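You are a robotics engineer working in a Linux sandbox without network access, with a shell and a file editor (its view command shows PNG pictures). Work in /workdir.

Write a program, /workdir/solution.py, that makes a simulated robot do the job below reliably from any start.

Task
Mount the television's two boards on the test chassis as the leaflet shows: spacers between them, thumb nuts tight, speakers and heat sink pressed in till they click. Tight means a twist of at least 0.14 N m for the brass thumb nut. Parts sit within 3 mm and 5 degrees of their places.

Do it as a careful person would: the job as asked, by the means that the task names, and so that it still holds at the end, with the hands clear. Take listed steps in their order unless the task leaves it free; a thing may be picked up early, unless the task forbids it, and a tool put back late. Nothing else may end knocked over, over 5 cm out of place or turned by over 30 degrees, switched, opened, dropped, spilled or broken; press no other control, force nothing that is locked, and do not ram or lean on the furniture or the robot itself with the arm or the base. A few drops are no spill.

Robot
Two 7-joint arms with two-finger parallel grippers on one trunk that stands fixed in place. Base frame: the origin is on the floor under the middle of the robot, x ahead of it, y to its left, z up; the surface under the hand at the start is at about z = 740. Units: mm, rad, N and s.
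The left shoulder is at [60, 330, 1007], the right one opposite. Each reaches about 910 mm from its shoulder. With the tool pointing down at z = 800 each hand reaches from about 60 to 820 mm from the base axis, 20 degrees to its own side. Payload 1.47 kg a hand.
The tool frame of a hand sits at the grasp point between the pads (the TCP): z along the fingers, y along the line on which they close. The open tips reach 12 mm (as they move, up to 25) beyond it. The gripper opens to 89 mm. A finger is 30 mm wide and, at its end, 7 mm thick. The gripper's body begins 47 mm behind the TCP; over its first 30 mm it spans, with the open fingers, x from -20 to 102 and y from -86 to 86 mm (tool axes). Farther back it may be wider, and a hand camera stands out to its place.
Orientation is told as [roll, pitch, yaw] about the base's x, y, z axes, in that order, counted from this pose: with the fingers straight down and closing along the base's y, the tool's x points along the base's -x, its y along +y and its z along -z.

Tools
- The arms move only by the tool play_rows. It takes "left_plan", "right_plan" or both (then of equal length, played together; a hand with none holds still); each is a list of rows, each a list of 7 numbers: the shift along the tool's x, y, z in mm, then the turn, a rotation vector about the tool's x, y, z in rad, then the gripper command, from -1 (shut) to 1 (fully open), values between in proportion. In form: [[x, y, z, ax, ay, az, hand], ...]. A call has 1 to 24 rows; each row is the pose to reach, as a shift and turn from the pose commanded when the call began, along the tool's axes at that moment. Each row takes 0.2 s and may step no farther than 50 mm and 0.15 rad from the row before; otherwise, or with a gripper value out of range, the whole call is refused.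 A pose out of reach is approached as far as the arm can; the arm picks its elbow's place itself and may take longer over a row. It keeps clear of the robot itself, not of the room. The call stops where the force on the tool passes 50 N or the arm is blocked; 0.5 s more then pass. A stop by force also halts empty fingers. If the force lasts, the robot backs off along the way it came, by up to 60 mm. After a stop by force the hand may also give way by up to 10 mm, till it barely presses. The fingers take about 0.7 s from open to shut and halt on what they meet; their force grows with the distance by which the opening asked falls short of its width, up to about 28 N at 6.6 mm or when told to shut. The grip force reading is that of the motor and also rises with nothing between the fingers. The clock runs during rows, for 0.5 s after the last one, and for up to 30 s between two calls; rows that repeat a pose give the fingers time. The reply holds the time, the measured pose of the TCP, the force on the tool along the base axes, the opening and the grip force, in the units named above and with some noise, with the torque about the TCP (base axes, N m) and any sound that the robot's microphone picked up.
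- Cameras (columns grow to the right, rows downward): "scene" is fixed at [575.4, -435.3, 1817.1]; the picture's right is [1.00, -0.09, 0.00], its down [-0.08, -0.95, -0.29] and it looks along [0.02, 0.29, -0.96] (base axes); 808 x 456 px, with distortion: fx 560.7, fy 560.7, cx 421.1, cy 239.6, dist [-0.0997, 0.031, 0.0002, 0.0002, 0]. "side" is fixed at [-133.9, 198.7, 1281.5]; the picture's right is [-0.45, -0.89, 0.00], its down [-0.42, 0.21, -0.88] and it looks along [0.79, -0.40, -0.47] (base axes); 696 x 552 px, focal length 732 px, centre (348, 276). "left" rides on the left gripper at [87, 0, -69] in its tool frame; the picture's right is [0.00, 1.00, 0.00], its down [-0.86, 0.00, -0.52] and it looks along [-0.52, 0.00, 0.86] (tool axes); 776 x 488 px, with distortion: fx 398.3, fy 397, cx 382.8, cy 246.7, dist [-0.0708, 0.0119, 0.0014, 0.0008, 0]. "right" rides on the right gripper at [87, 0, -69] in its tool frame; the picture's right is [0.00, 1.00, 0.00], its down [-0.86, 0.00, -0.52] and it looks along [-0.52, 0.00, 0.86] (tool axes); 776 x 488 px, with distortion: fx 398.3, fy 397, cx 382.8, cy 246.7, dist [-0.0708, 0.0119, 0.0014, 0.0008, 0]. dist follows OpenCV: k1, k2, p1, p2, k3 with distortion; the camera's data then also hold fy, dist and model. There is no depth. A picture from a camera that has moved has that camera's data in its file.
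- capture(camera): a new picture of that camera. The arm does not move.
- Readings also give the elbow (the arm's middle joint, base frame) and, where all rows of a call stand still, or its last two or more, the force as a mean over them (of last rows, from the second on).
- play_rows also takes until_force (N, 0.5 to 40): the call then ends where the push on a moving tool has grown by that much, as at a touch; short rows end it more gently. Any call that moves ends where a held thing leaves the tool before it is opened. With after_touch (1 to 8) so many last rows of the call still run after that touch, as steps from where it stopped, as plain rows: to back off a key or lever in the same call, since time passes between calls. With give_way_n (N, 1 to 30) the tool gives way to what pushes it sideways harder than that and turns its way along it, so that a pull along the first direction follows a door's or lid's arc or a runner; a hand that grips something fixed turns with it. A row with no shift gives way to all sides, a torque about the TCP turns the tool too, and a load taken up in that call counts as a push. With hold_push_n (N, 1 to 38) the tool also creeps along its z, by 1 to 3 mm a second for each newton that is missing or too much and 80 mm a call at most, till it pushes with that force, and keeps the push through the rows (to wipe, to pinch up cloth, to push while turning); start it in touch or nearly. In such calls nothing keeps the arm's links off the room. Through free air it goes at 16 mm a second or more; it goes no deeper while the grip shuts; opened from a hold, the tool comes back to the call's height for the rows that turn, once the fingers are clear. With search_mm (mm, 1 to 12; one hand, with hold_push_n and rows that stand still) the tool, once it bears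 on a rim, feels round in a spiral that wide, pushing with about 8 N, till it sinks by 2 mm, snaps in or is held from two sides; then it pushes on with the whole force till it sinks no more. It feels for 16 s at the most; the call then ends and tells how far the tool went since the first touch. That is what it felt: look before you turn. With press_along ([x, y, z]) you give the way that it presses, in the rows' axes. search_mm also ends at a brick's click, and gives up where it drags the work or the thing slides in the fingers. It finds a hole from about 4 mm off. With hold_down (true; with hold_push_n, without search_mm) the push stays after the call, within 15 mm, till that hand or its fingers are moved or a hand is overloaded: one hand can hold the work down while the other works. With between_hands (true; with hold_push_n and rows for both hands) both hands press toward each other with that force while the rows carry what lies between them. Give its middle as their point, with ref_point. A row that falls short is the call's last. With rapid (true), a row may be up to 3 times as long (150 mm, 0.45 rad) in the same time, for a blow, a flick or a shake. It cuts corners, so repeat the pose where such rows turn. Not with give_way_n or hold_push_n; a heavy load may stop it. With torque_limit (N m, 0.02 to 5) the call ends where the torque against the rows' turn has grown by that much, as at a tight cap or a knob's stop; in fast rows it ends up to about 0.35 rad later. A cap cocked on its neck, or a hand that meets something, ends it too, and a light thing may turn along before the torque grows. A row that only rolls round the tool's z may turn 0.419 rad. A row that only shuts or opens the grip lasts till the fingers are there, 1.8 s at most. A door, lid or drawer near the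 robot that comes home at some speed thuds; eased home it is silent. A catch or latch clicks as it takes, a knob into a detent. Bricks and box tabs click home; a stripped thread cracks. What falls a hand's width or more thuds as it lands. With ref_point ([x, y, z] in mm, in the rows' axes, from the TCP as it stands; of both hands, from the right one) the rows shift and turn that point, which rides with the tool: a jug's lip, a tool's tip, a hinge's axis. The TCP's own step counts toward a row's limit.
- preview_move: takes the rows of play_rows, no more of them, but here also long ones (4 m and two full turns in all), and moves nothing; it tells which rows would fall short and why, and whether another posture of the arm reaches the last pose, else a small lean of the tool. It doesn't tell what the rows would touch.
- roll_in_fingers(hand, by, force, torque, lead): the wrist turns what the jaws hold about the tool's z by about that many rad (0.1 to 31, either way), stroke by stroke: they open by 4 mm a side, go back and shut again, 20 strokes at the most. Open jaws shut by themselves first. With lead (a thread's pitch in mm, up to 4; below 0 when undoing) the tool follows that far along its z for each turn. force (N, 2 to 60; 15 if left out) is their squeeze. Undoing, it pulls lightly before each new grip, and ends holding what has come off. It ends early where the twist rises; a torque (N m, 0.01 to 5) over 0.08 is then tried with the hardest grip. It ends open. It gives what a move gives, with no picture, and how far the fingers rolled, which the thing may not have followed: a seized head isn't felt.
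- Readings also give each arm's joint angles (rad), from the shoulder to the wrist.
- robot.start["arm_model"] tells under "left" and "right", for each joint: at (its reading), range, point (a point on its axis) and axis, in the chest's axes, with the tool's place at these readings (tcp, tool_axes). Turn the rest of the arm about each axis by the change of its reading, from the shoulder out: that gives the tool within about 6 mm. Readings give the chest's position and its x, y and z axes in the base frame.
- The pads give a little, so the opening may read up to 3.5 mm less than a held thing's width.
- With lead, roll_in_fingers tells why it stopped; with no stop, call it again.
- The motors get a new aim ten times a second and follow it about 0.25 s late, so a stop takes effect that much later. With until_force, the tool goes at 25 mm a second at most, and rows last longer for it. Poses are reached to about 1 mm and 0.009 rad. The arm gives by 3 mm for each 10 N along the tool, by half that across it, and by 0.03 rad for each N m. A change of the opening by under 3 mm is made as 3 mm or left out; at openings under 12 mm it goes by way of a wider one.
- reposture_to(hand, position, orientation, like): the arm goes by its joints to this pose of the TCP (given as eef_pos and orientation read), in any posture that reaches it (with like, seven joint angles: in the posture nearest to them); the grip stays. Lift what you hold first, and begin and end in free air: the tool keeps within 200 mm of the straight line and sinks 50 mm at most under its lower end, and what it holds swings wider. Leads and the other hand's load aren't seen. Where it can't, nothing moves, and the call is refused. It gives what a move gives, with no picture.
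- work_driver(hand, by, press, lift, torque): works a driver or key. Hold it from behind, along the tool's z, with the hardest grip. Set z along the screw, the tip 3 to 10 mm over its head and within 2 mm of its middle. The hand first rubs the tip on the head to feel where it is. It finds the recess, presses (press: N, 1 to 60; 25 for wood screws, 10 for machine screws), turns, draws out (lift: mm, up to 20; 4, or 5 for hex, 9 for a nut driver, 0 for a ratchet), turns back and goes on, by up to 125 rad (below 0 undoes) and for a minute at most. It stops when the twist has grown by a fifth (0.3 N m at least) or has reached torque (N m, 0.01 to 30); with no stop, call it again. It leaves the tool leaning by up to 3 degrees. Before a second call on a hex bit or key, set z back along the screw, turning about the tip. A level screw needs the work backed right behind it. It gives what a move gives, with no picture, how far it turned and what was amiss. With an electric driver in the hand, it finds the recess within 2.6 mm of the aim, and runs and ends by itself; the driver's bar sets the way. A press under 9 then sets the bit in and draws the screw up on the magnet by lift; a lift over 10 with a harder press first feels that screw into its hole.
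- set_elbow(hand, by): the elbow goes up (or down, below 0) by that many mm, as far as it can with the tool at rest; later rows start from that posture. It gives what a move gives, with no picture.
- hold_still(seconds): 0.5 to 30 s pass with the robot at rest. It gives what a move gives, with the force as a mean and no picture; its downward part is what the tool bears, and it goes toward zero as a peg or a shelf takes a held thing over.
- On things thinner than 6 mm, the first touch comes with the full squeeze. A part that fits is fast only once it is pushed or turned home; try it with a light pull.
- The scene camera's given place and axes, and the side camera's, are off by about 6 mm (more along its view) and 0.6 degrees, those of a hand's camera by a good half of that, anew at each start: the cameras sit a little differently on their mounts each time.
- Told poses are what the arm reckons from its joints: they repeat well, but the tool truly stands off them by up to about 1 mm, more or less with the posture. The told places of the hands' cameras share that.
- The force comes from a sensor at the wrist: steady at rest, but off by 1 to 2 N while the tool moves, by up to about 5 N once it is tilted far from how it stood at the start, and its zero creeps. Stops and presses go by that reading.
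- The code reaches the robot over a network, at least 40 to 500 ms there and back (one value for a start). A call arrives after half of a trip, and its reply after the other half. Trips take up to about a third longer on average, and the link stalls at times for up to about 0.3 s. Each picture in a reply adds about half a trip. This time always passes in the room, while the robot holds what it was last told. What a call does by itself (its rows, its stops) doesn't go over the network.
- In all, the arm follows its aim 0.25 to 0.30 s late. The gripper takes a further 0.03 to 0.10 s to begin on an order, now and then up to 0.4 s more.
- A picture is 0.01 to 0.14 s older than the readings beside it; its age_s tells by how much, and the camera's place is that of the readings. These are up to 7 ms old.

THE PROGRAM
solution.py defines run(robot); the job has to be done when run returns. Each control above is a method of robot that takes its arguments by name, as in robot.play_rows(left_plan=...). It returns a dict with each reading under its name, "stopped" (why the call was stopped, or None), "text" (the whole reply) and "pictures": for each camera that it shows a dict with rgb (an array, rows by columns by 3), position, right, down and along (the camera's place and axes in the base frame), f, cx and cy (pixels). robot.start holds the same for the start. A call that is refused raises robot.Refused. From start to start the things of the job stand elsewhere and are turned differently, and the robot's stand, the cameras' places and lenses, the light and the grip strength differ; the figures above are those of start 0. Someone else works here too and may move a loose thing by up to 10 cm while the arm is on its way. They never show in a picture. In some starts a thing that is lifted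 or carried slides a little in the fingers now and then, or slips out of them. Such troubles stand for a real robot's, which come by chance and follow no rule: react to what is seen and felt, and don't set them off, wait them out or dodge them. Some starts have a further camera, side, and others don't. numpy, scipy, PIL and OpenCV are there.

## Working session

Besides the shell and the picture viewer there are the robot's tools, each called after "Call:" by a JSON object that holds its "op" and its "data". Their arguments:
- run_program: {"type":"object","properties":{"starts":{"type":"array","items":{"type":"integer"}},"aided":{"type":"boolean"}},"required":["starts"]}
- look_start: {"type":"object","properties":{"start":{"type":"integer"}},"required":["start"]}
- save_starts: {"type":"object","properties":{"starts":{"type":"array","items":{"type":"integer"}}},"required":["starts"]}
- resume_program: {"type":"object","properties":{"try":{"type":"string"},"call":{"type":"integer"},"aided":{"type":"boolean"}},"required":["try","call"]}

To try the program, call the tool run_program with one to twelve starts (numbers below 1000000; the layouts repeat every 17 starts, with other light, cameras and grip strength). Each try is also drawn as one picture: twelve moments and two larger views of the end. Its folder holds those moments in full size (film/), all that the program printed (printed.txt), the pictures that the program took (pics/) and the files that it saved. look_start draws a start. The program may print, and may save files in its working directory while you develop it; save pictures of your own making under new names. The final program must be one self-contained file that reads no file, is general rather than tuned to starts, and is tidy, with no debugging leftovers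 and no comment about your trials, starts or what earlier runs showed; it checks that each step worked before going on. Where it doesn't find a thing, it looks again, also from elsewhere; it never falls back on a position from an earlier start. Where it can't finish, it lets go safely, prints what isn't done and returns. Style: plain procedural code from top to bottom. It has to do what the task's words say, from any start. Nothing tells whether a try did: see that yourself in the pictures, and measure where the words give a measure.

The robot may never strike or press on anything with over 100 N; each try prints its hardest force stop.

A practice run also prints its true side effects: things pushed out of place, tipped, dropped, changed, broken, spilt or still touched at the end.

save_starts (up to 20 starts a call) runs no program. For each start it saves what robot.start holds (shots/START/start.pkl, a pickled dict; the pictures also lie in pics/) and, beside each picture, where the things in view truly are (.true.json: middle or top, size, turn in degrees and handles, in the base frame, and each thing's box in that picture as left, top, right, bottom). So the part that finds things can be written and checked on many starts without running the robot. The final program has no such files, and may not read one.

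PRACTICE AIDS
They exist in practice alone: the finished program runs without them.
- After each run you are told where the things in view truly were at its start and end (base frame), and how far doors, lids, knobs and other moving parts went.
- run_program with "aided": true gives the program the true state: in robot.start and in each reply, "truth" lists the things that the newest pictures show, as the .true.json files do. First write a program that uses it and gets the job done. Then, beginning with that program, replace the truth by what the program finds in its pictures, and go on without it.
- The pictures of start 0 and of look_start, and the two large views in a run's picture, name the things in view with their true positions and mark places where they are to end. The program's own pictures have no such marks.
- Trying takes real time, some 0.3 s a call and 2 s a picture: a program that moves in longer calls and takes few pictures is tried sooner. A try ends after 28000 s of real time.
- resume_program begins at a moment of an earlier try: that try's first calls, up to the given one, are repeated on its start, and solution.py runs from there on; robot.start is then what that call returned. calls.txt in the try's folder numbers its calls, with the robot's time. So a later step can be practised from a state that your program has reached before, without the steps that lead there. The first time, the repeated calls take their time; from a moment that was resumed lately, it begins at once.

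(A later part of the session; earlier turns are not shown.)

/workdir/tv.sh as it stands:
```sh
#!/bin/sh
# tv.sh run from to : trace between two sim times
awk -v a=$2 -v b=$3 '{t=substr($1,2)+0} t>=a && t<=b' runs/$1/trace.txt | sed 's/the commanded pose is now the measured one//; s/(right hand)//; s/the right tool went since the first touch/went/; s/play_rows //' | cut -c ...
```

Call:
{"op": "run_program", "data": {"starts": [34,35,37,38,39,41,42,46,48,50], "aided": true}}

```text
start 34: the program ran to its end; ended at 1590 s after 592 calls; force stops 0; side effects: none; picture: runs/026_start34/film.png
truly, at the start (base frame, mm): steel test chassis middle [687.0, -141.0, 771.0], turned -45.0 degrees; orange television supply board middle [815.0, -406.0, 771.0], turned -50.0 degrees; green television signal board middle [928.0, -312.0, 770.0], turned -50.0 degrees; white nylon spacer middle [445.0, 47.0, 761.0], turned -49.0 degrees; white nylon spacer middle [506.0, -23.0, 761.0], turned -49.0 degrees; white nylon spacer middle [403.0, 28.0, 761.0], turned -83.0 degrees; white nylon spacer middle [493.0, -58.0, 761.0], turned 129.0 degrees; brass thumb nut middle [438.0, -21.0, 754.0], turned -49.0 degrees; brass thumb nut middle [368.0, -21.0, 754.0], turned -49.0 degrees; brass thumb nut middle [398.0, -56.0, 754.0], turned -49.0 degrees; brass thumb nut middle [428.0, -90.0, 754.0], turned -49.0 degrees; finned heat sink middle [476.0, 12.0, 756.0], turned -49.0 degrees; black oblong speaker middle [515.0, 92.0, 759.0], turned -49.0 degrees; black oblong speaker middle [560.0, 39.0, 759.0], turned -49.0 degrees; pegged parts board middle [476.0, 12.0, 748.0], turned -49.0 degrees; red t-shirt middle [673.0, 234.0, 772.0], its own corners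 (two of the hem, then the upper outer ends) [[614.0, 286.0, 741.0], [671.0, 241.0, 741.0], [639.0, 129.0, 741.0], [689.0, 327.0, 741.0]], the middle of its top edge [717.0, 158.0, 745.0], 20% lying open
truly, at the end (base frame, mm): steel test chassis middle [663.0, -162.0, 771.0], turned -44.0 degrees; orange television supply board middle [662.0, -162.0, 768.0], turned -44.0 degrees; green television signal board middle [664.0, -162.0, 795.0], turned -44.0 degrees; white nylon spacer middle [579.0, -145.0, 772.0], turned -42.0 degrees; white nylon spacer middle [645.0, -78.0, 772.0], turned -77.0 degrees; white nylon spacer middle [681.0, -246.0, 772.0], turned -123.0 degrees; white nylon spacer middle [738.0, -169.0, 772.0], turned 124.0 degrees; brass thumb nut middle [578.0, -145.0, 798.0], turned -118.0 degrees; brass thumb nut middle [580.0, 41.0, 757.0], turned -53.0 degrees; brass thumb nut middle [398.0, -58.0, 754.0], turned -35.0 degrees; brass thumb nut middle [427.0, -91.0, 754.0], turned -49.0 degrees; finned heat sink middle [475.0, 12.0, 756.0], turned -49.0 degrees; black oblong speaker middle [576.0, -76.0, 760.0], turned -44.0 degrees; black oblong speaker middle [750.0, -247.0, 760.0], turned -44.0 degrees; door middle [293.0, 646.0, 999.0], turned to 0.0 degrees (shut 0.0, open 100.0)
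truly, parts that move: door turns from 0 (shut) to 100 (open) degrees: 0 at the start, 0 to 0 on the way, 0 at the end
Done: find the chassis
Done: press the speakers into their clips
Done: set the supply board on the studs
Done: put the spacers on the studs
Done: set the signal board on the spacers
Stopped, since a thumb nut can't be brought into its place. Not done: tighten the thumb nuts; press the heat sink onto its chip; slide the chassis back to its place
table 740.48 cpu 226 views 113 real 2507 Fri Dec 25 14:30:52 2026

start 35: the program ran to its end; ended at 741 s after 339 calls; force stops 0; side effects: tv spacer1 on the floor; picture: runs/026_start35/film.png
truly, at the start (base frame, mm): steel test chassis middle [676.0, 6.0, 771.0], turned -39.0 degrees; orange television supply board middle [794.0, -325.0, 771.0], turned -43.0 degrees; green television signal board middle [893.0, -218.0, 770.0], turned -43.0 degrees; white nylon spacer middle [402.0, 146.0, 761.0], turned -47.0 degrees; white nylon spacer middle [463.0, 90.0, 761.0], turned 153.0 degrees; white nylon spacer middle [365.0, 112.0, 761.0], turned -47.0 degrees; white nylon spacer middle [427.0, 44.0, 761.0], turned -47.0 degrees; brass thumb nut middle [396.0, 78.0, 754.0], turned -47.0 degrees; brass thumb nut middle [326.0, 76.0, 754.0], turned -47.0 degrees; brass thumb nut middle [357.0, 42.0, 754.0], turned -47.0 degrees; brass thumb nut middle [389.0, 8.0, 754.0], turned -47.0 degrees; finned heat sink middle [433.0, 112.0, 756.0], turned -47.0 degrees; black oblong speaker middle [469.0, 194.0, 759.0], turned -47.0 degrees; black oblong speaker middle [517.0, 142.0, 759.0], turned -47.0 degrees; pegged parts board middle [433.0, 112.0, 748.0], turned -47.0 degrees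; red t-shirt middle [638.0, 340.0, 772.0], its own corners (two of the hem, then the upper outer ends) [[579.0, 392.0, 741.0], [636.0, 347.0, 741.0], [603.0, 235.0, 741.0], [654.0, 433.0, 741.0]], the middle of its top edge [681.0, 265.0, 745.0], 20% lying open
truly, at the end (base frame, mm): steel test chassis middle [617.0, -46.0, 771.0], turned -40.0 degrees; orange television supply board middle [616.0, -46.0, 768.0], turned -40.0 degrees; green television signal board middle [893.0, -218.0, 770.0], turned -43.0 degrees; white nylon spacer middle [593.0, 36.0, 772.0], turned -93.0 degrees; white nylon spacer middle [295.0, 26.0, 6.0], turned -154.0 degrees; white nylon spacer middle [532.0, -35.0, 772.0], turned -48.0 degrees; white nylon spacer middle [692.0, -47.0, 772.0], turned -63.0 degrees; brass thumb nut middle [396.0, 78.0, 754.0], turned -47.0 degrees; brass thumb nut middle [326.0, 76.0, 754.0], turned -47.0 degrees; brass thumb nut middle [357.0, 42.0, 754.0], turned -47.0 degrees; brass thumb nut middle [389.0, 8.0, 754.0], turned -47.0 degrees; finned heat sink middle [433.0, 112.0, 756.0], turned -47.0 degrees; black oblong speaker middle [524.0, 33.0, 760.0], turned -40.0 degrees; black oblong speaker middle [710.0, -125.0, 760.0], turned -40.0 degrees; door middle [258.0, 752.0, 999.0], turned to 0.0 degrees (shut 0.0, open 100.0)
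truly, parts that move: door turns from 0 (shut) to 100 (open) degrees: 0 at the start, 0 to 0 on the way, 0 at the end
Done: find the chassis
Done: press the speakers into their clips
Done: set the supply board on the studs
Stopped, since no spacer is to be found. Not done: put the spacers on the studs; set the signal board on the spacers; tighten the thumb nuts; press the heat sink onto its chip; slide the chassis back to its place
table 740.68 cpu 214 views 93 real 1084 Fri Dec 25 14:30:52 2026

start 37: the program ran to its end; ended at 417 s after 161 calls; force stops 0; side effects: none; picture: runs/026_start37/film.png
truly, at the start (base frame, mm): steel test chassis middle [658.0, 35.0, 771.0], turned -48.0 degrees; orange television supply board middle [794.0, -289.0, 771.0], turned -44.0 degrees; green television signal board middle [894.0, -183.0, 770.0], turned -44.0 degrees; white nylon spacer middle [412.0, 220.0, 761.0], turned -42.0 degrees; white nylon spacer middle [489.0, 162.0, 761.0], turned 106.0 degrees; white nylon spacer middle [396.0, 190.0, 761.0], turned 80.0 degrees; white nylon spacer middle [447.0, 121.0, 761.0], turned -42.0 degrees; brass thumb nut middle [420.0, 147.0, 754.0], turned 57.0 degrees; brass thumb nut middle [343.0, 144.0, 754.0], turned -42.0 degrees; brass thumb nut middle [377.0, 113.0, 754.0], turned -42.0 degrees; brass thumb nut middle [411.0, 82.0, 754.0], turned -42.0 degrees; finned heat sink middle [446.0, 189.0, 756.0], turned -42.0 degrees; black oblong speaker middle [475.0, 274.0, 759.0], turned -42.0 degrees; black oblong speaker middle [528.0, 217.0, 759.0], turned 17.0 degrees; pegged parts board middle [446.0, 189.0, 748.0], turned -42.0 degrees
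truly, at the end (base frame, mm): steel test chassis middle [658.0, 35.0, 771.0], turned -48.0 degrees; orange television supply board middle [794.0, -289.0, 771.0], turned -44.0 degrees; green television signal board middle [894.0, -183.0, 770.0], turned -44.0 degrees; white nylon spacer middle [412.0, 220.0, 761.0], turned -42.0 degrees; white nylon spacer middle [489.0, 162.0, 761.0], turned 106.0 degrees; white nylon spacer middle [396.0, 190.0, 761.0], turned 80.0 degrees; white nylon spacer middle [447.0, 121.0, 761.0], turned -42.0 degrees; brass thumb nut middle [420.0, 147.0, 754.0], turned 57.0 degrees; brass thumb nut middle [343.0, 144.0, 754.0], turned -42.0 degrees; brass thumb nut middle [377.0, 113.0, 754.0], turned -42.0 degrees; brass thumb nut middle [411.0, 82.0, 754.0], turned -42.0 degrees; finned heat sink middle [446.0, 189.0, 756.0], turned -42.0 degrees; black oblong speaker middle [576.0, 126.0, 760.0], turned -48.0 degrees; black oblong speaker middle [681.0, 89.0, 766.0], turned -89.0 degrees; door middle [258.0, 823.0, 999.0], turned to 0.0 degrees (shut 0.0, open 100.0); pegged parts board middle [446.0, 189.0, 748.0], turned -42.0 degrees
truly, parts that move: door turns from 0 (shut) to 100 (open) degrees: 0 at the start, 0 to 0 on the way, 0 at the end
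Done: find the chassis
Stopped, since no speaker is to be found. Not done: press the speakers into their clips; set the supply board on the studs; put the spacers on the studs; set the signal board on the spacers; tighten the thumb nuts; press the heat sink onto its chip; slide the chassis back to its place
table 740.08 cpu 161 views 54 real 728 Fri Dec 25 14:30:53 2026

start 38: the program ran to its end; ended at 1654 s after 606 calls; force stops 0; side effects: none; picture: runs/026_start38/film.png
truly, at the start (base frame, mm): steel test chassis middle [667.0, -11.0, 771.0], turned -58.0 degrees; orange television supply board middle [801.0, -342.0, 771.0], turned -39.0 degrees; green television signal board middle [893.0, -229.0, 770.0], turned -39.0 degrees; white nylon spacer middle [416.0, 163.0, 761.0], turned -45.0 degrees; white nylon spacer middle [482.0, 98.0, 761.0], turned -45.0 degrees; white nylon spacer middle [381.0, 128.0, 761.0], turned -45.0 degrees; white nylon spacer middle [446.0, 63.0, 761.0], turned -45.0 degrees; brass thumb nut middle [414.0, 95.0, 754.0], turned -45.0 degrees; brass thumb nut middle [344.0, 91.0, 754.0], turned -45.0 degrees; brass thumb nut middle [376.0, 58.0, 754.0], turned -45.0 degrees; brass thumb nut middle [400.0, 29.0, 754.0], turned -15.0 degrees; finned heat sink middle [449.0, 131.0, 756.0], turned -45.0 degrees; black oblong speaker middle [482.0, 214.0, 759.0], turned -45.0 degrees; black oblong speaker middle [532.0, 164.0, 759.0], turned -45.0 degrees; red t-shirt middle [638.0, 340.0, 772.0], its own corners (two of the hem, then the upper outer ends) [[579.0, 392.0, 741.0], [636.0, 347.0, 741.0], [603.0, 235.0, 741.0], [654.0, 433.0, 741.0]], the middle of its top edge [681.0, 265.0, 745.0],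 20% lying open; pegged parts board middle [449.0, 131.0, 748.0], turned -45.0 degrees
truly, at the end (base frame, mm): steel test chassis middle [632.0, -44.0, 771.0], turned -57.0 degrees; orange television supply board middle [632.0, -45.0, 768.0], turned -57.0 degrees; green television signal board middle [631.0, -45.0, 795.0], turned -57.0 degrees; white nylon spacer middle [633.0, 42.0, 772.0], turned -105.0 degrees; white nylon spacer middle [630.0, -130.0, 772.0], turned -138.0 degrees; white nylon spacer middle [554.0, -8.0, 772.0], turned -62.0 degrees; white nylon spacer middle [703.0, -68.0, 772.0], turned -79.0 degrees; brass thumb nut middle [553.0, -8.0, 798.0], turned 117.0 degrees; brass thumb nut middle [342.0, 90.0, 754.0], turned -39.0 degrees; brass thumb nut middle [576.0, -29.0, 796.0], turned -108.0 degrees; brass thumb nut middle [400.0, 29.0, 754.0], turned -15.0 degrees; finned heat sink middle [449.0, 131.0, 756.0], turned -45.0 degrees; black oblong speaker middle [566.0, 59.0, 760.0], turned -57.0 degrees; black oblong speaker middle [697.0, -147.0, 760.0], turned -57.0 degrees; door middle [258.0, 752.0, 999.0], turned to 0.0 degrees (shut 0.0, open 100.0)
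truly, parts that move: door turns from 0 (shut) to 100 (open) degrees: 0 at the start, 0 to 0 on the way, 0 at the end
Done: find the chassis
Done: press the speakers into their clips
Done: set the supply board on the studs
Done: put the spacers on the studs
Done: set the signal board on the spacers
Stopped, since a thumb nut can't be brought into its place. Not done: tighten the thumb nuts; press the heat sink onto its chip; slide the chassis back to its place
table 740.18 cpu 234 views 113 real 2684 Fri Dec 25 14:31:23 2026

start 39: the program ran to its end; ended at 710 s after 363 calls; force stops 0; side effects: none; picture: runs/026_start39/film.png
truly, at the start (base frame, mm): steel test chassis middle [716.0, 25.0, 771.0], turned -45.0 degrees; orange television supply board middle [820.0, -263.0, 771.0], turned -42.0 degrees; green television signal board middle [919.0, -155.0, 770.0], turned -42.0 degrees; white nylon spacer middle [445.0, 186.0, 761.0], turned -46.0 degrees; white nylon spacer middle [508.0, 119.0, 761.0], turned -46.0 degrees; white nylon spacer middle [408.0, 151.0, 761.0], turned -46.0 degrees; white nylon spacer middle [472.0, 84.0, 761.0], turned -46.0 degrees; brass thumb nut middle [440.0, 118.0, 754.0], turned -46.0 degrees; brass thumb nut middle [370.0, 115.0, 754.0], turned -46.0 degrees; brass thumb nut middle [402.0, 81.0, 754.0], turned -46.0 degrees; brass thumb nut middle [431.0, 35.0, 754.0], turned 121.0 degrees; finned heat sink middle [476.0, 152.0, 756.0], turned -46.0 degrees; black oblong speaker middle [512.0, 234.0, 759.0], turned -46.0 degrees; black oblong speaker middle [560.0, 183.0, 759.0], turned -46.0 degrees; pegged parts board middle [476.0, 152.0, 748.0], turned -46.0 degrees; red t-shirt middle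 [673.0, 375.0, 772.0], its own corners (two of the hem, then the upper outer ends) [[614.0, 428.0, 741.0], [671.0, 383.0, 741.0], [639.0, 271.0, 741.0], [689.0, 468.0, 741.0]], the middle of its top edge [717.0, 300.0, 745.0], 20% lying open
truly, at the end (base frame, mm): steel test chassis middle [628.0, -63.0, 771.0], turned -44.0 degrees; orange television supply board middle [627.0, -63.0, 768.0], turned -44.0 degrees; green television signal board middle [629.0, -63.0, 795.0], turned -44.0 degrees; white nylon spacer middle [609.0, 21.0, 772.0], turned -92.0 degrees; white nylon spacer middle [543.0, -46.0, 772.0], turned -130.0 degrees; white nylon spacer middle [647.0, -147.0, 772.0], turned -48.0 degrees; white nylon spacer middle [703.0, -69.0, 772.0], turned -63.0 degrees; brass thumb nut middle [521.0, -76.0, 751.0], turned 73.0 degrees; brass thumb nut middle [370.0, 115.0, 754.0], turned -46.0 degrees; brass thumb nut middle [402.0, 81.0, 754.0], turned -46.0 degrees; brass thumb nut middle [431.0, 35.0, 754.0], turned 121.0 degrees; finned heat sink middle [476.0, 152.0, 756.0], turned -46.0 degrees; black oblong speaker middle [540.0, 22.0, 760.0], turned -44.0 degrees; black oblong speaker middle [716.0, -147.0, 760.0], turned -43.0 degrees; door middle [293.0, 787.0, 999.0], turned to 0.0 degrees (shut 0.0, open 100.0)
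truly, parts that move: door turns from 0 (shut) to 100 (open) degrees: 0 at the start, 0 to 0 on the way, 0 at the end
Done: find the chassis
Done: press the speakers into their clips
Done: set the supply board on the studs
Done: put the spacers on the studs
Done: set the signal board on the spacers
Stopped, since the thumb nut can't be gripped. Not done: tighten the thumb nuts; press the heat sink onto its chip; slide the chassis back to its place
table 739.58 cpu 190 views 79 real 1067 Fri Dec 25 14:30:53 2026

start 41: the program ran to its end; ended at 377 s after 156 calls; force stops 0; side effects: none; picture: runs/026_start41/film.png
truly, at the start (base frame, mm): steel test chassis middle [653.0, -35.0, 771.0], turned -56.0 degrees; orange television supply board middle [810.0, -343.0, 771.0], turned -37.0 degrees; green television signal board middle [898.0, -226.0, 770.0], turned -37.0 degrees; white nylon spacer middle [416.0, 163.0, 761.0], turned -45.0 degrees; white nylon spacer middle [480.0, 87.0, 761.0], turned -124.0 degrees; white nylon spacer middle [381.0, 128.0, 761.0], turned -45.0 degrees; white nylon spacer middle [429.0, 61.0, 761.0], turned 164.0 degrees; brass thumb nut middle [414.0, 95.0, 754.0], turned -45.0 degrees; brass thumb nut middle [328.0, 88.0, 754.0], turned 53.0 degrees; brass thumb nut middle [376.0, 58.0, 754.0], turned -45.0 degrees; brass thumb nut middle [409.0, 25.0, 754.0], turned -45.0 degrees; finned heat sink middle [449.0, 131.0, 756.0], turned -45.0 degrees; black oblong speaker middle [482.0, 214.0, 759.0], turned -45.0 degrees; black oblong speaker middle [532.0, 164.0, 759.0], turned -45.0 degrees; red t-shirt middle [638.0, 340.0, 772.0], its own corners (two of the hem, then the upper outer ends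) [[579.0, 392.0, 741.0], [636.0, 347.0, 741.0], [603.0, 235.0, 741.0], [654.0, 433.0, 741.0]], the middle of its top edge [681.0, 265.0, 745.0], 20% lying open; pegged parts board middle [449.0, 131.0, 748.0], turned -45.0 degrees
truly, at the end (base frame, mm): steel test chassis middle [653.0, -35.0, 771.0], turned -56.0 degrees; orange television supply board middle [810.0, -343.0, 771.0], turned -37.0 degrees; green television signal board middle [898.0, -226.0, 770.0], turned -37.0 degrees; white nylon spacer middle [416.0, 163.0, 761.0], turned -45.0 degrees; white nylon spacer middle [480.0, 87.0, 761.0], turned -124.0 degrees; white nylon spacer middle [381.0, 128.0, 761.0], turned -45.0 degrees; white nylon spacer middle [429.0, 61.0, 761.0], turned 164.0 degrees; brass thumb nut middle [414.0, 95.0, 754.0], turned -45.0 degrees; brass thumb nut middle [328.0, 88.0, 754.0], turned 53.0 degrees; brass thumb nut middle [376.0, 58.0, 754.0], turned -45.0 degrees; brass thumb nut middle [409.0, 25.0, 754.0], turned -45.0 degrees; finned heat sink middle [449.0, 131.0, 756.0], turned -45.0 degrees; black oblong speaker middle [585.0, 66.0, 760.0], turned -56.0 degrees; black oblong speaker middle [639.0, 12.0, 766.0], turned 120.0 degrees; door middle [258.0, 752.0, 999.0], turned to 0.0 degrees (shut 0.0, open 100.0)
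truly, parts that move: door turns from 0 (shut) to 100 (open) degrees: 0 at the start, 0 to 0 on the way, 0 at the end
Done: find the chassis
Stopped, since no speaker is to be found. Not done: press the speakers into their clips; set the supply board on the studs; put the spacers on the studs; set the signal board on the spacers; tighten the thumb nuts; press the heat sink onto its chip; slide the chassis back to its place
table 739.48 cpu 162 views 54 real 704 Fri Dec 25 14:31:23 2026

start 42: the program ran to its end; ended at 836 s after 369 calls; force stops 1, the hardest at 50 N; side effects: none; picture: runs/026_start42/film.png
truly, at the start (base frame, mm): steel test chassis middle [654.0, 41.0, 771.0], turned -39.0 degrees; orange television supply board middle [804.0, -233.0, 771.0], turned -46.0 degrees; green television signal board middle [908.0, -131.0, 770.0], turned -46.0 degrees; white nylon spacer middle [430.0, 231.0, 761.0], turned -47.0 degrees; white nylon spacer middle [503.0, 165.0, 761.0], turned -175.0 degrees; white nylon spacer middle [394.0, 197.0, 761.0], turned -47.0 degrees; white nylon spacer middle [456.0, 130.0, 761.0], turned -47.0 degrees; brass thumb nut middle [425.0, 163.0, 754.0], turned -47.0 degrees; brass thumb nut middle [355.0, 161.0, 754.0], turned -47.0 degrees; brass thumb nut middle [386.0, 127.0, 754.0], turned -47.0 degrees; brass thumb nut middle [428.0, 86.0, 754.0], turned -152.0 degrees; finned heat sink middle [461.0, 197.0, 756.0], turned -47.0 degrees; black oblong speaker middle [498.0, 279.0, 759.0], turned -47.0 degrees; black oblong speaker middle [545.0, 227.0, 759.0], turned -47.0 degrees; pegged parts board middle [461.0, 197.0, 748.0], turned -47.0 degrees; red t-shirt middle [638.0, 410.0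, 772.0], its own corners (two of the hem, then the upper outer ends) [[579.0, 463.0, 741.0], [636.0, 418.0, 741.0], [603.0, 306.0, 741.0], [654.0, 503.0, 741.0]], the middle of its top edge [681.0, 335.0, 745.0], 20% lying open
truly, at the end (base frame, mm): steel test chassis middle [601.0, -13.0, 771.0], turned -38.0 degrees; orange television supply board middle [600.0, -13.0, 768.0], turned -38.0 degrees; green television signal board middle [601.0, -14.0, 795.0], turned -38.0 degrees; white nylon spacer middle [574.0, 68.0, 772.0], turned -95.0 degrees; white nylon spacer middle [628.0, -94.0, 772.0], turned 160.0 degrees; white nylon spacer middle [515.0, -4.0, 772.0], turned -49.0 degrees; white nylon spacer middle [676.0, -12.0, 772.0], turned -62.0 degrees; brass thumb nut middle [505.0, 19.0, 760.0], turned -60.0 degrees; brass thumb nut middle [355.0, 161.0, 754.0], turned -47.0 degrees; brass thumb nut middle [386.0, 127.0, 754.0], turned -47.0 degrees; brass thumb nut middle [515.0, -5.0, 793.0], turned 174.0 degrees; finned heat sink middle [461.0, 197.0, 756.0], turned -47.0 degrees; black oblong speaker middle [505.0, 63.0, 760.0], turned -39.0 degrees; black oblong speaker middle [696.0, -89.0, 760.0], turned -38.0 degrees; door middle [258.0, 823.0, 999.0], turned to 0.0 degrees (shut 0.0, open 100.0); pegged parts board middle [461.0, 197.0, 748.0], turned -47.0 degrees
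truly, parts that move: door turns from 0 (shut) to 100 (open) degrees: 0 at the start, 0 to 0 on the way, 0 at the end
Done: find the chassis
Done: press the speakers into their clips
Done: set the supply board on the studs
Done: put the spacers on the studs
Done: set the signal board on the spacers
Stopped, since the right arm was stopped on its way: stopped in row 2 (right hand): the force on the tool passed its limit at 50 N (the readings are from after the stop); the commanded pose is now the measured one. Not done: tighten the thumb nuts; press the heat sink onto its chip; slide the chassis back to its place
table 740.08 cpu 154 views 66 real 1179 Fri Dec 25 14:31:23 2026

start 46: the program ran to its end; ended at 306 s after 117 calls; force stops 0; side effects: none; picture: runs/026_start46/film.png
truly, at the start (base frame, mm): steel test chassis middle [482.0, -163.0, 771.0], turned -90.0 degrees; orange television supply board middle [362.0, -495.0, 771.0], turned -91.0 degrees; green television signal board middle [508.0, -497.0, 770.0], turned -91.0 degrees; white nylon spacer middle [460.0, 123.0, 761.0], turned -91.0 degrees; white nylon spacer middle [458.0, 31.0, 761.0], turned -91.0 degrees; white nylon spacer middle [410.0, 124.0, 761.0], turned -91.0 degrees; white nylon spacer middle [408.0, 32.0, 761.0], turned -91.0 degrees; brass thumb nut middle [409.0, 78.0, 754.0], turned -91.0 degrees; brass thumb nut middle [357.0, 125.0, 754.0], turned -91.0 degrees; brass thumb nut middle [356.0, 79.0, 754.0], turned -91.0 degrees; brass thumb nut middle [374.0, 15.0, 754.0], turned -70.0 degrees; finned heat sink middle [459.0, 77.0, 756.0], turned -91.0 degrees; black oblong speaker middle [542.0, 110.0, 759.0], turned -91.0 degrees; black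 oblong speaker middle [540.0, 40.0, 759.0], turned -91.0 degrees; pegged parts board middle [459.0, 77.0, 748.0], turned -91.0 degrees; television leaflet middle [737.0, -287.0, 873.0], turned -87.0 degrees
truly, at the end (base frame, mm): steel test chassis middle [481.0, -163.0, 771.0], turned -89.0 degrees; orange television supply board middle [362.0, -495.0, 771.0], turned -91.0 degrees; green television signal board middle [508.0, -497.0, 770.0], turned -91.0 degrees; white nylon spacer middle [460.0, 123.0, 761.0], turned -91.0 degrees; white nylon spacer middle [458.0, 31.0, 761.0], turned -91.0 degrees; white nylon spacer middle [410.0, 124.0, 761.0], turned -91.0 degrees; white nylon spacer middle [408.0, 32.0, 761.0], turned -91.0 degrees; brass thumb nut middle [409.0, 78.0, 754.0], turned -91.0 degrees; brass thumb nut middle [357.0, 125.0, 754.0], turned -91.0 degrees; brass thumb nut middle [356.0, 79.0, 754.0], turned -91.0 degrees; brass thumb nut middle [374.0, 15.0, 754.0], turned -70.0 degrees; finned heat sink middle [459.0, 77.0, 756.0], turned -91.0 degrees; black oblong speaker middle [480.0, -41.0, 760.0], turned -90.0 degrees; black oblong speaker middle [498.0, -156.0, 766.0], turned -67.0 degrees; red t-shirt middle [741.0, 89.0, 772.0], its own corners (two of the hem, then the upper outer ends) [[737.0, 168.0, 741.0], [745.0, 96.0, 741.0], [643.0, 40.0, 741.0], [818.0, 144.0, 741.0]], the middle of its top edge [719.0, 6.0, 745.0], 20% lying open; pegged parts board middle [459.0, 77.0, 748.0], turned -91.0 degrees
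Done: find the chassis
Stopped, since the right arm can't reach [702.  57. 913.]. Not done: press the speakers into their clips; set the supply board on the studs; put the spacers on the studs; set the signal board on the spacers; tighten the thumb nuts; press the heat sink onto its chip; slide the chassis back to its place
The hand isn't parked, since the right arm can't reach [701.  38. 940.]
table 740.08 cpu 108 views 34 real 527 Fri Dec 25 14:31:19 2026

start 48: the program ran to its end; ended at 1570 s after 600 calls; force stops 0; side effects: none; picture: runs/026_start48/film.png
truly, at the start (base frame, mm): steel test chassis middle [713.0, -34.0, 771.0], turned -47.0 degrees; orange television supply board middle [833.0, -350.0, 771.0], turned -43.0 degrees; green television signal board middle [933.0, -244.0, 770.0], turned -43.0 degrees; white nylon spacer middle [441.0, 108.0, 761.0], turned -48.0 degrees; white nylon spacer middle [502.0, 39.0, 761.0], turned -48.0 degrees; white nylon spacer middle [404.0, 74.0, 761.0], turned -48.0 degrees; white nylon spacer middle [465.0, 6.0, 761.0], turned -48.0 degrees; brass thumb nut middle [434.0, 40.0, 754.0], turned -48.0 degrees; brass thumb nut middle [364.0, 39.0, 754.0], turned -48.0 degrees; brass thumb nut middle [395.0, 5.0, 754.0], turned -48.0 degrees; brass thumb nut middle [432.0, -21.0, 754.0], turned 5.0 degrees; finned heat sink middle [472.0, 74.0, 756.0], turned -48.0 degrees; black oblong speaker middle [509.0, 154.0, 759.0], turned -48.0 degrees; black oblong speaker middle [556.0, 102.0, 759.0], turned -48.0 degrees; red t-shirt middle [673.0, 304.0, 772.0], its own corners (two of the hem, then the upper outer ends) [[614.0, 357.0, 741.0], [671.0, 312.0, 741.0], [639.0, 200.0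, 741.0], [689.0, 397.0, 741.0]], the middle of its top edge [717.0, 229.0, 745.0], 20% lying open; pegged parts board middle [472.0, 74.0, 748.0], turned -48.0 degrees
truly, at the end (base frame, mm): steel test chassis middle [642.0, -96.0, 771.0], turned -46.0 degrees; orange television supply board middle [640.0, -96.0, 768.0], turned -46.0 degrees; green television signal board middle [642.0, -97.0, 795.0], turned -46.0 degrees; white nylon spacer middle [626.0, -12.0, 772.0], turned -52.0 degrees; white nylon spacer middle [657.0, -181.0, 772.0], turned -113.0 degrees; white nylon spacer middle [558.0, -77.0, 772.0], turned -68.0 degrees; white nylon spacer middle [716.0, -106.0, 772.0], turned -65.0 degrees; brass thumb nut middle [558.0, -77.0, 798.0], turned -170.0 degrees; brass thumb nut middle [547.0, -56.0, 762.0], turned -46.0 degrees; brass thumb nut middle [396.0, 6.0, 754.0], turned -51.0 degrees; brass thumb nut middle [432.0, -21.0, 754.0], turned 5.0 degrees; finned heat sink middle [472.0, 73.0, 756.0], turned -48.0 degrees; black oblong speaker middle [557.0, -9.0, 760.0], turned -46.0 degrees; black oblong speaker middle [726.0, -184.0, 760.0], turned -46.0 degrees; door middle [293.0, 716.0, 999.0], turned to 0.0 degrees (shut 0.0, open 100.0)
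truly, parts that move: door turns from 0 (shut) to 100 (open) degrees: 0 at the start, 0 to 0 on the way, 0 at the end
Done: find the chassis
Done: press the speakers into their clips
Done: set the supply board on the studs
Done: put the spacers on the studs
Done: set the signal board on the spacers
Stopped, since a thumb nut can't be brought into its place. Not done: tighten the thumb nuts; press the heat sink onto its chip; slide the chassis back to its place
table 739.98 cpu 232 views 110 real 2583 Fri Dec 25 14:31:48 2026

start 50: the program ran to its end; ended at 732 s after 337 calls; force stops 1, the hardest at 50 N; side effects: none; picture: runs/026_start50/film.png
truly, at the start (base frame, mm): steel test chassis middle [712.0, -120.0, 771.0], turned -48.0 degrees; orange television supply board middle [835.0, -414.0, 771.0], turned -42.0 degrees; green television signal board middle [932.0, -305.0, 770.0], turned -42.0 degrees; white nylon spacer middle [452.0, 53.0, 761.0], turned -46.0 degrees; white nylon spacer middle [527.0, -24.0, 761.0], turned -140.0 degrees; white nylon spacer middle [405.0, 10.0, 761.0], turned 146.0 degrees; white nylon spacer middle [480.0, -48.0, 761.0], turned -46.0 degrees; brass thumb nut middle [448.0, -15.0, 754.0], turned -46.0 degrees; brass thumb nut middle [378.0, -18.0, 754.0], turned -46.0 degrees; brass thumb nut middle [428.0, -45.0, 754.0], turned 59.0 degrees; brass thumb nut middle [441.0, -84.0, 754.0], turned -46.0 degrees; finned heat sink middle [484.0, 20.0, 756.0], turned -46.0 degrees; black oblong speaker middle [519.0, 102.0, 759.0], turned -46.0 degrees; black oblong speaker middle [564.0, 39.0, 759.0], turned 78.0 degrees; pegged parts board middle [484.0, 20.0, 748.0], turned -46.0 degrees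; red t-shirt middle [673.0, 234.0, 772.0], its own corners (two of the hem, then the upper outer ends) [[614.0, 286.0, 741.0], [671.0, 241.0, 741.0], [639.0, 129.0, 741.0], [689.0, 327.0, 741.0]], the middle of its top edge [717.0, 158.0, 745.0], 20% lying open
truly, at the end (base frame, mm): steel test chassis middle [666.0, -163.0, 771.0], turned -47.0 degrees; orange television supply board middle [665.0, -163.0, 768.0], turned -47.0 degrees; green television signal board middle [932.0, -305.0, 770.0], turned -42.0 degrees; white nylon spacer middle [582.0, -141.0, 772.0], turned -110.0 degrees; white nylon spacer middle [643.0, -179.0, 785.0], turned -125.0 degrees; white nylon spacer middle [651.0, -78.0, 772.0], turned 116.0 degrees; white nylon spacer middle [739.0, -173.0, 772.0], turned -55.0 degrees; brass thumb nut middle [448.0, -14.0, 754.0], turned -46.0 degrees; brass thumb nut middle [378.0, -18.0, 754.0], turned -46.0 degrees; brass thumb nut middle [428.0, -45.0, 754.0], turned 59.0 degrees; brass thumb nut middle [442.0, -84.0, 754.0], turned -46.0 degrees; finned heat sink middle [484.0, 20.0, 756.0], turned -46.0 degrees; black oblong speaker middle [583.0, -73.0, 760.0], turned -47.0 degrees; black oblong speaker middle [748.0, -253.0, 760.0], turned 133.0 degrees; door middle [293.0, 646.0, 999.0], turned to -0.0 degrees (shut 0.0, open 100.0)
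truly, parts that move: door turns from 0 (shut) to 100 (open) degrees: 0 at the start, 0 to 0 on the way, -0 at the end
Done: find the chassis
Done: press the speakers into their clips
Done: set the supply board on the studs
Stopped, since the right arm was stopped on its way: stopped in row 6 (right hand): the force on the tool passed its limit at 50 N (the readings are from after the stop); the commanded pose is now the measured one. Not done: put the spacers on the studs; set the signal board on the spacers; tighten the thumb nuts; press the heat sink onto its chip; slide the chassis back to its place
table 740.18 cpu 209 views 89 real 1041 Fri Dec 25 14:31:55 2026
```

```bash
cd /workdir && cat > dev_ev2.py <<'EOF'
import re,sys,glob
for d in sorted(glob.glob(f'runs/{sys.argv[1]}*')):
    T=open(d+'/trace.txt').read().split('\n'); out=[]; on=False
    for l in T:
        m=re.match(r'\[([\d.]+) \d+\]\s+(.*)',l)
        if not m: continue
        t,x=round(float(m[1])),m[2]
        if x.startswith('INJECT') or 'left the tool' in x: on=True; out.append(f'\n  {t}:'+(x if x.startswith('INJ') else 'SLIP'))
        if not on: continue
        r=x.split('->')[-1].strip()
        if x.startswith('find') and '->' in x: out.append(f'{t}:found'+re.sub(r'\.\d','',r).replace('thumb ',''))
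        if x.startswith('stand_up') and '->' in x: out.append('STANDUP')
        if x.startswith('is_on_head') and r=='True': out.append('ONHEAD')
        if "'until_force': 6" in x and 'TOUCH' in x: out.append('touch')
        if x.startswith('put_back') and '->' in x: out.append('PUTBACK')
        if x.startswith('set_in') and r=='False': out.append('notin')
        if 'passed its limit' in x: out.append(f'{t}:FORCESTOP')
        if x.startswith('sits') and '->' in x: out.append(f'{t}:sits={r}'); on=on and r!='True'
    print(d[5:],' '.join(out)[:int(sys.argv[2]) if len(sys.argv)>2 else 1500])
EOF
python3 dev_ev2.py 026 1300
```

```text
026_start34 
  128:INJECT speaker <680.0 -116.3 865.3 43.7d> 131:found[speaker+0 <670 -101 749 -47d>] 195:sits=True 
  333:INJECT spacer <505.8 -22.9 850.5 51.7d> 337:found[spacer <506 -23 748 -38d>] 375:sits=True 
  457:INJECT spacer <682.1 -246.9 845.1 45.6d> 459:sits=True 
  506:INJECT signal board <791.0 -303.5 865.8 -48.5d> 510:found<832 -321 761 -42d> 533:found<834 -321 758 -44d> 571:sits=True 
  624:INJECT thumb nut <579.7 -145.3 853.2 45.8d> 636:found[nut <367 -21 748 -27d>] notin notin notin PUTBACK 801:found<663 -162 740 -44d> 814:found[nut <368 -20 748 -27d>] notin notin notin PUTBACK 976:found<663 -162 740 -44d> 988:found[nut <368 -20 748 -27d>] notin notin notin PUTBACK 1152:found<663 -162 740 -44d> 1163:found[nut <368 -20 748 -27d>] notin notin notin PUTBACK 1329:found<662 -162 740 -44d> 1340:found[nut <369 -21 748 -27d>] 
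  1368:INJECT thumb nut <579.1 -144.8 832.2 45.8d> 1381:found[nut <398 -55 748 -33d>] notin notin notin PUTBACK 1540:found<663 -162 740 -44d> 1549:found[nut <504 -165 740 -52d>] ONHEAD STANDUP
026_start35 
  93:SLIP 95:sits=True 
  123:INJECT speaker <656.4 15.2 865.8 46.7d> 126:found[speaker+0 <652 26 749 -44d>] 179:sits=True 
  332:INJECT spacer <402.4 146.2 850.8 117.4d> 337:found[spacer <401 146 748 -18d>] 373:sits=True 
  446:SLIP 455:sits=False
026_start37 
  145:INJECT speaker <642.4 76.2 864.7 71.9d>
026_start38 
  134:INJECT speaker <641.9 1.6 864.7 37.8d> 136:found[speaker+0 <634 15 749 -50d>] 
  155:SLIP 159:found[speaker+0 <634 15 749 -50d>] 220:sits=True 
  350:INJECT spacer <415.3 162.5 850.2 117.2d> 355:found[spacer <416 163 748 -18d>] 392:sits=True 
  465:INJECT spacer <629.7 -129.9 841.1 32.3d> 467:sits=True 
  508:INJECT signal board <795.0 -203.3 865.5 -43.3d> 512:found<838 -210 757 -43d> 550:sits=True 
  597:INJECT thumb nut <553.8 -9.1 840.5 32.1d> 605:found[nut <375 58 748 -21d>] notin notin notin PUTBACK 762:found<631 -44 740 -57d> 773:found[nut <376 58 748 -21d>] notin notin notin PUTBACK 934:found<631 -44 740 -57d> 944:found[nut <343 90 748 -16d>] notin notin notin PUTBACK 1102:found<631 -44 740 -57d> 1110:found[nut <375 57 748 -21d>] notin notin notin PUTBACK 1272:found<630 -43 740 -57d> 1282:found[nut <374 57 748 -21d>] 
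  1307:INJECT thumb nut <553.7 -9.0 832.4 32.2d> 1319:found[nut <343 91 748 -16d>] notin notin notin PUTBACK 1477:found<631 -43 740 -57d> 1489:found[nut <342 90 748 -16d>] notin notin notin PUTBACK 1647:found<631 -43 740 -57d>
026_start39 
  144:INJECT speaker <693.9 39.6 864.7 45.7d> 146:found[speaker+0 <688 57 748 -44d>] 204:sits=True 
  337:INJECT spacer <444.1 184.7 850.0 116.4d> 342:found[spacer <443 185 747 -19d>] 377:sits=True 
  451:INJECT spacer <646.7 -147.2 847.7 47.1d> 453:sits=True 
  494:INJECT signal board <774.6 -176.9 865.0 -41.0d> 499:found<821 -199 759 -34d> 534:sits=True 
  582:INJECT thumb nut <543.1 -47.6 853.7 46.9d> 589:found[nut <517 -79 739 -44d>] 607:found[nut <518 -79 739 -44d>] 624:found[nut <518 -79 739 -44d>] 642:found[nut <518 -78 739 -44d>] 659:found[nut <518 -79 739 -44d>] 675:found[nut <517 -79 739 -44d>] 692:found[nut <517 -79 739 -44d>]
026_start41 
  121:INJECT speaker <626.8 -0.5 865.1 38.2d>
026_start42 
  127:INJECT speaker <659.2 71.4 865.3 47.7d> 130:found[speaker+0 <648 90 749 -41d>] 186:sits=True 
  313:INJECT spacer <431.0 230.2 850.3 119.7d> 318:found[spacer <430 230 748 -16d>] 352:sits=True 
  430:INJECT spacer <629.4 -95.9 840.0 51.2d> 433:sits=True 
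  474:INJECT signal board <760.7 -149.9 865.2 -43.6d> 478:found<801 -158 756 -49d> 514:sits=True 
  575:INJECT thumb nut <507.9 16.9 866.1 51.6d> 578:found[nut <428 85 748 -24d>] 805:sits=True
026_start46 
  159:INJECT speaker <499.3 -120.3 865.5 -0.6d>
026_start48 
  136:INJECT speaker <688.5 -31.5 865.6 42.6d> 138:found[speaker+0 <679 -15 749 -48d>] 187:sits=True 
  312:INJECT spacer <440.8 107.0 850.0 43.5d> 314:found[spacer <441 108 748 -23d>] 348:sits=True 
  416:INJECT spacer <658.3 -181.9 839.4 43.8d> 418:sits=True 
  458:INJECT signal board <795.5 -249.6 864.9 -43.7d> 461:found<830 -263 759 -50d> 510:sits=True 
  555:INJECT thumb nut <558.1 -78.8 841.3 43.9d> 561:found[nut <364 38 748 -22d>] notin notin notin PUTBACK 715:found<641 -97 740 -46d> 724:found[nut <364 38 748 -22d>] notin notin notin PUTBACK 879:found<641 -97 740 -46d> 888:found[nut <365 37 748 -22d>] notin notin notin PUTBACK 1040:found<641 -97 740 -46d> 1048:found[nut <365 38 748 -22d>] notin notin notin PUTBACK 1202:found<641 -97 740 -46d> 1210:found[nut <365 37 748 -22d>] 
  1234:INJECT thumb nut <558.4 -78.3 831.8 44.0d> 1241:found[nut <395 4 748 -27d>] notin notin notin PUTBACK 1396:found<641 -96 740 -46d> 1409:found[nut <395 4 748 -27d>] notin notin notin PUTBACK 1562:found<641 -96 740 -46d>
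026_start50 
  129:INJECT speaker <710.5 -99.3 865.8 19.2d> 131:found[speaker+0 <682 -94 749 -73d>] 187:sits=True 
  336:INJECT spacer <405.0 8.9 850.0 61.4d> 339:found[spacer <406 9 748 -28d>] 374:sits=True 
  445:SLIP 455:sits=False 725:FORCESTOP
```

```bash
cd /workdir && for s in 37 41 46; do grep -A12 INJECT runs/026_start$s/trace.txt | grep -vE "miss|cmd" | cut -c1-210 | head -8; done; ./tv.sh 026_start35 88 96 200 | tail -5; ./tv.sh 026_start35 438 447 260 | tail -5;  ./tv.sh 026_start50 438 446 260 | tail -4; ./tv.sh 026_start46 280 310 200 | tail -6;  ./tv.sh 026_start50 715 730 200 | tail -3; ./tv.sh 026_start42 806 830 170 | tail -12
```

```text
[145.1 211] INJECT speaker <642.4 76.2 864.7 71.9d>
[146.2 212] take_hold  speaker+0 [<642.3 76.5 748.1 0.0d> <493.0 241.2 748.1 -42.4d>] <738.3 -56.8 750.1 -48.3d> ...
[146.2 212] find_part  speaker+0 [<642.3 76.5 748.1 0.0d> <493.0 241.2 748.1 -42.4d>] ...
[148.3 221]   match_drawing view13 speaker+0 <642.3 76.5 748.1 0.0d> 130 -> [[0.4387145 <558.3 23.5 748.1 43.0d>] [0.4349081 <766.3 44.5 748.1 39.1d>] [0.4218083 <748.3 65.5 748.1 43.0d>] [0.40512803 <531.3 133
[148.3 221]     fit [view13] share 0.19 n 22/124 [-0.1 -0.   0. ] [0.  0.  0.7]
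[148.3 221]   measure view13 speaker+0 <554.8 21.4 740.1 43.0d> -> None
[148.3 221]     fit [view13] share 0.24 n 26/124 [-0.7  1.3  0. ] [ 0.   0.  -6.5]
[148.3 221]   measure view13 speaker+0 <769.9 43.1 740.1 39.1d> -> None
[121.1 209] INJECT speaker <626.8 -0.5 865.1 38.2d>
[122.1 210] take_hold  speaker+0 [<626.8 -0.3 747.5 0.0d> <496.9 179.8 747.5 -45.6d>] <717.1 -138.8 749.5 -56.8d> ...
[122.1 210] find_part  speaker+0 [<626.8 -0.3 747.5 0.0d> <496.9 179.8 747.5 -45.6d>] ...
[123.3 221]   match_drawing view13 speaker+0 <626.8 -0.3 747.5 0.0d> 130 -> [[0.4129284 <672.8 87.7 747.5 31.3d>] [0.41231668 <554.8 -42.3 747.5 35.2d>] [0.41222632 <687.8 64.7 747.5 31.3d>] [0.38334912 <512.8 
[123.3 222]     fit [view13] share 0.30 n 27/124 [0. 0. 0.] [ 0.   0.  10.1]
[123.3 222]   measure view13 speaker+0 <673.7 90.3 739.5 31.3d> -> None
[123.3 223]     fit [view13] share 0.20 n 24/124 [0.2 3.6 0. ] [ 0.   0.  -5.3]
[123.3 223]   measure view13 speaker+0 <551.8 -44.0 739.5 35.2d> -> None
[159.1 260] INJECT speaker <499.3 -120.3 865.5 -0.6d>
[160.4 261] take_hold  speaker+0 [<499.3 -120.3 748.1 0.0d> <527.6 75.1 748.1 -91.1d>] <481.0 -286.2 750.1 -89.4d> ...
[160.4 261] find_part  speaker+0 [<499.3 -120.3 748.1 0.0d> <527.6 75.1 748.1 -91.1d>] ...
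[162.2 268]   match_drawing view15 speaker+0 <499.3 -120.3 748.1 0.0d> 130 -> [[0.45146894 <566.3 -84.3 748.1 0.0d>] [0.42537606 <567.3 -152.3 748.1 0.0d>] [0.4119381 <566.3 -112.3 748.1 0.0d>] [0.3822919 <605.
[162.2 268]     fit [view15] share 0.27 n 28/124 [0.6 0.9 0. ] [ 0.  0. 11.]
[162.2 268]   measure view15 speaker+0 <568.1 -83.4 740.1 0.0d> -> None
[162.2 270]   measure_freely [view15] speaker+0 <568.1 -83.4 740.1 0.0d> -> None
[162.2 270]     fit [view15] share 0.19 n 23/124 [0.5 1.1 0. ] [  0.    0.  -13.1]
[94.8 134]   measure view10 speaker+0 <581.5 83.6 749.7 -39.9d> -> <581.6 83.7 749.7 -39.8d>
[94.8 134]   sits  speaker+0 chassis [-122 0 9] -> True
[94.8 134]   mount  speaker+0 [<484.4 160.3 748.7 -47.8d>] chassis [-122 0 9] 15 10 press_in -> None
[94.8 134] mount  speaker+0 [<484.4 160.3 748.7 -47.8d>] chassis [122 0 9] 15 10 press_in ...
[94.8 134] take_hold  speaker+0 [<484.4 160.3 748.7 -47.8d>] <768.7 -72.9 750.7 -39.9d> ...
[446.6 698]       cmd {} [640.9, -128.4, 864.7] [0.1, -0.2, 0.2] 24.7 ['heard: thud, thud, thud, thud']
[446.6 703]     fit [view41] share 0.82 n 255/632 [-0.1 -0.2  0. ] [0.  0.  1.1]
[446.6 703]   measure view41 chassis <617.1 -45.2 740.7 -41.1d> -> <618.5 -45.7 740.7 -41.1d>
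[446.6 703]     fit [view41] share 0.40 n 21/52 [-0.5 -0.7  0. ] [0. 0. 0.]
[446.6 703]   measure view41 spacer <641.9 -128.4 759.7 -41.1d> -> None
[438.0 673]       cmd {'until_force': 6} [526.9, -24.9, 783.8] [0.8, 0.2, -0.1] 24.7 []
[439.1 674]   take_hold  spacer [<404.8 9.5 748.2 0.0d> <454.9 -8.1 748.2 -46.1d>] <679.6 -248.5 759.2 -47.4d> -> None
[440.6 675] set_in  chassis [72 -47 19] 62 ...
[445.3 680]       cmd {} [680.6, -248.6, 864.7] [0.3, 0.6, -0.1] 0.0 ['stopped in row 11 : the held thing left the tool; ']
[304.1 525]       cmd {} [701.6, 35.7, 925.5] [-0.3, 0.0, -0.4] 45.1 ['right hand out of reach, approached as far as the arm can: row 1 (row 1: joint 1 at its end (1 is at the shoulder); short by 15.0
[304.1 525]       miss 1 <701.4 38.2 940.1 29.7d> [-5.4  2.3 13.6] [ 5.4  2.1 11.4] [3.06, -1.316, -1.574, 1.047, -1.477, 1.421, 0.471]
[305.2 526]       cmd {} [701.4, 36.1, 927.7] [0.0, 0.0, -0.7] 45.1 ['right hand out of reach, approached as far as the arm can: row 1 (row 1: joint 1 at its end (1 is at the shoulder); short by 12.0 
[305.2 526]       miss 1 <701.4 38.2 940.1 29.7d> [-4.7  1.8 11.5] [ 5.4  2.1 11.4] [3.061, -1.312, -1.573, 1.044, -1.475, 1.422, 0.469]
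[306.3 527]       cmd {} [700.8, 35.8, 929.9] [-0.6, -0.3, 0.2] 45.1 ['right hand out of reach, approached as far as the arm can: row 1 (row 1: joint 1 at its end (1 is at the shoulder); short by 10.0
[306.3 527]       miss 1 <701.4 38.2 940.1 29.7d> [-4.7  1.8  9.2] [-0.6  0.   1.9] [3.063, -1.307, -1.573, 1.04, -1.473, 1.429, 0.461]
[719.9 1031]   measure view88 spacer <419.3 157.0 740.2 0.0d> -> None
[724.8 1036]       cmd {} [437.7, 284.2, 928.4] [0.2, -1.4, -0.4] 24.7 ['stops so far: 1, the hardest at 50 N', 'stopped in row 6 : the force on the tool passed its limit at 50 N (the readings are fro
[725.8 1037]       cmd {} [438.0, 284.1, 940.8] [0.7, 0.2, 0.0] 24.7 ['stops so far: 1, the hardest at 50 N']
[824.0 1166]       miss 1 <504.7 19.4 822.6 55.4d> [ 0.7  1.4 -4.1] [-7.  -5.   4.8] [0.489, 0.494, 0.201, 1.805, -0.136, 0.857, -0.206]
[824.8 1167]       cmd {} [506.5, 18.9, 826.4] [-0.3, -8.0, 24.3] 30.8 []
[824.8 1167]       miss 1 <504.7 19.4 822.6 55.4d> [ 0.6  1.8 -3.8] [-10.   -0.    6.8] [0.49, 0.492, 0.199, 1.812, -0.138, 0.85, -0.202]
[824.8 1168]     fit [view65] share 0.68 n 57/84 [-0.1 -0.4  0. ] [ 0.  0. -0.]
[824.8 1168]   measure view65 thumb nut <504.7 19.4 749.1 -34.6d> -> <502.7 16.8 749.1 -34.6d>
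[824.8 1169]   measure_freely [view64 view65] thumb nut <504.7 19.4 749.1 -34.6d> -> <504.7 19.5 753.8 -34.6d>
[824.8 1169]     fit [view65] share 0.64 n 54/84 [ 0.6 -0.1  0. ] [ 0.  0. -0.]
[824.8 1169]     fit [view65] share 0.51 n 43/84 [ 0.3 -2.   0. ] [ 0.  0. -0.]
[824.8 1169]   is_on_head view65 <504.7 19.5 753.8 -34.6d> -> False
[827.4 1172]       cmd {} [494.8, 25.0, 796.3] [-1.3, 2.6, 2.6] 30.4 ['stops so far: 1, the hardest at 50 N', 'stopped in row 2 : the force on the tool passed its limit a
[829.7 1175]       cmd {} [495.9, 23.7, 939.0] [0.7, 1.3, -0.7] 30.0 ['stops so far: 1, the hardest at 50 N']
[829.7 1175]       miss 8 <494.8 25.0 940.1 56.4d> [-0.5  1.7  1.1] [0. 1. 2.] [0.464, 0.346, 0.246, 1.682, -0.075, 1.136, -0.253]
```

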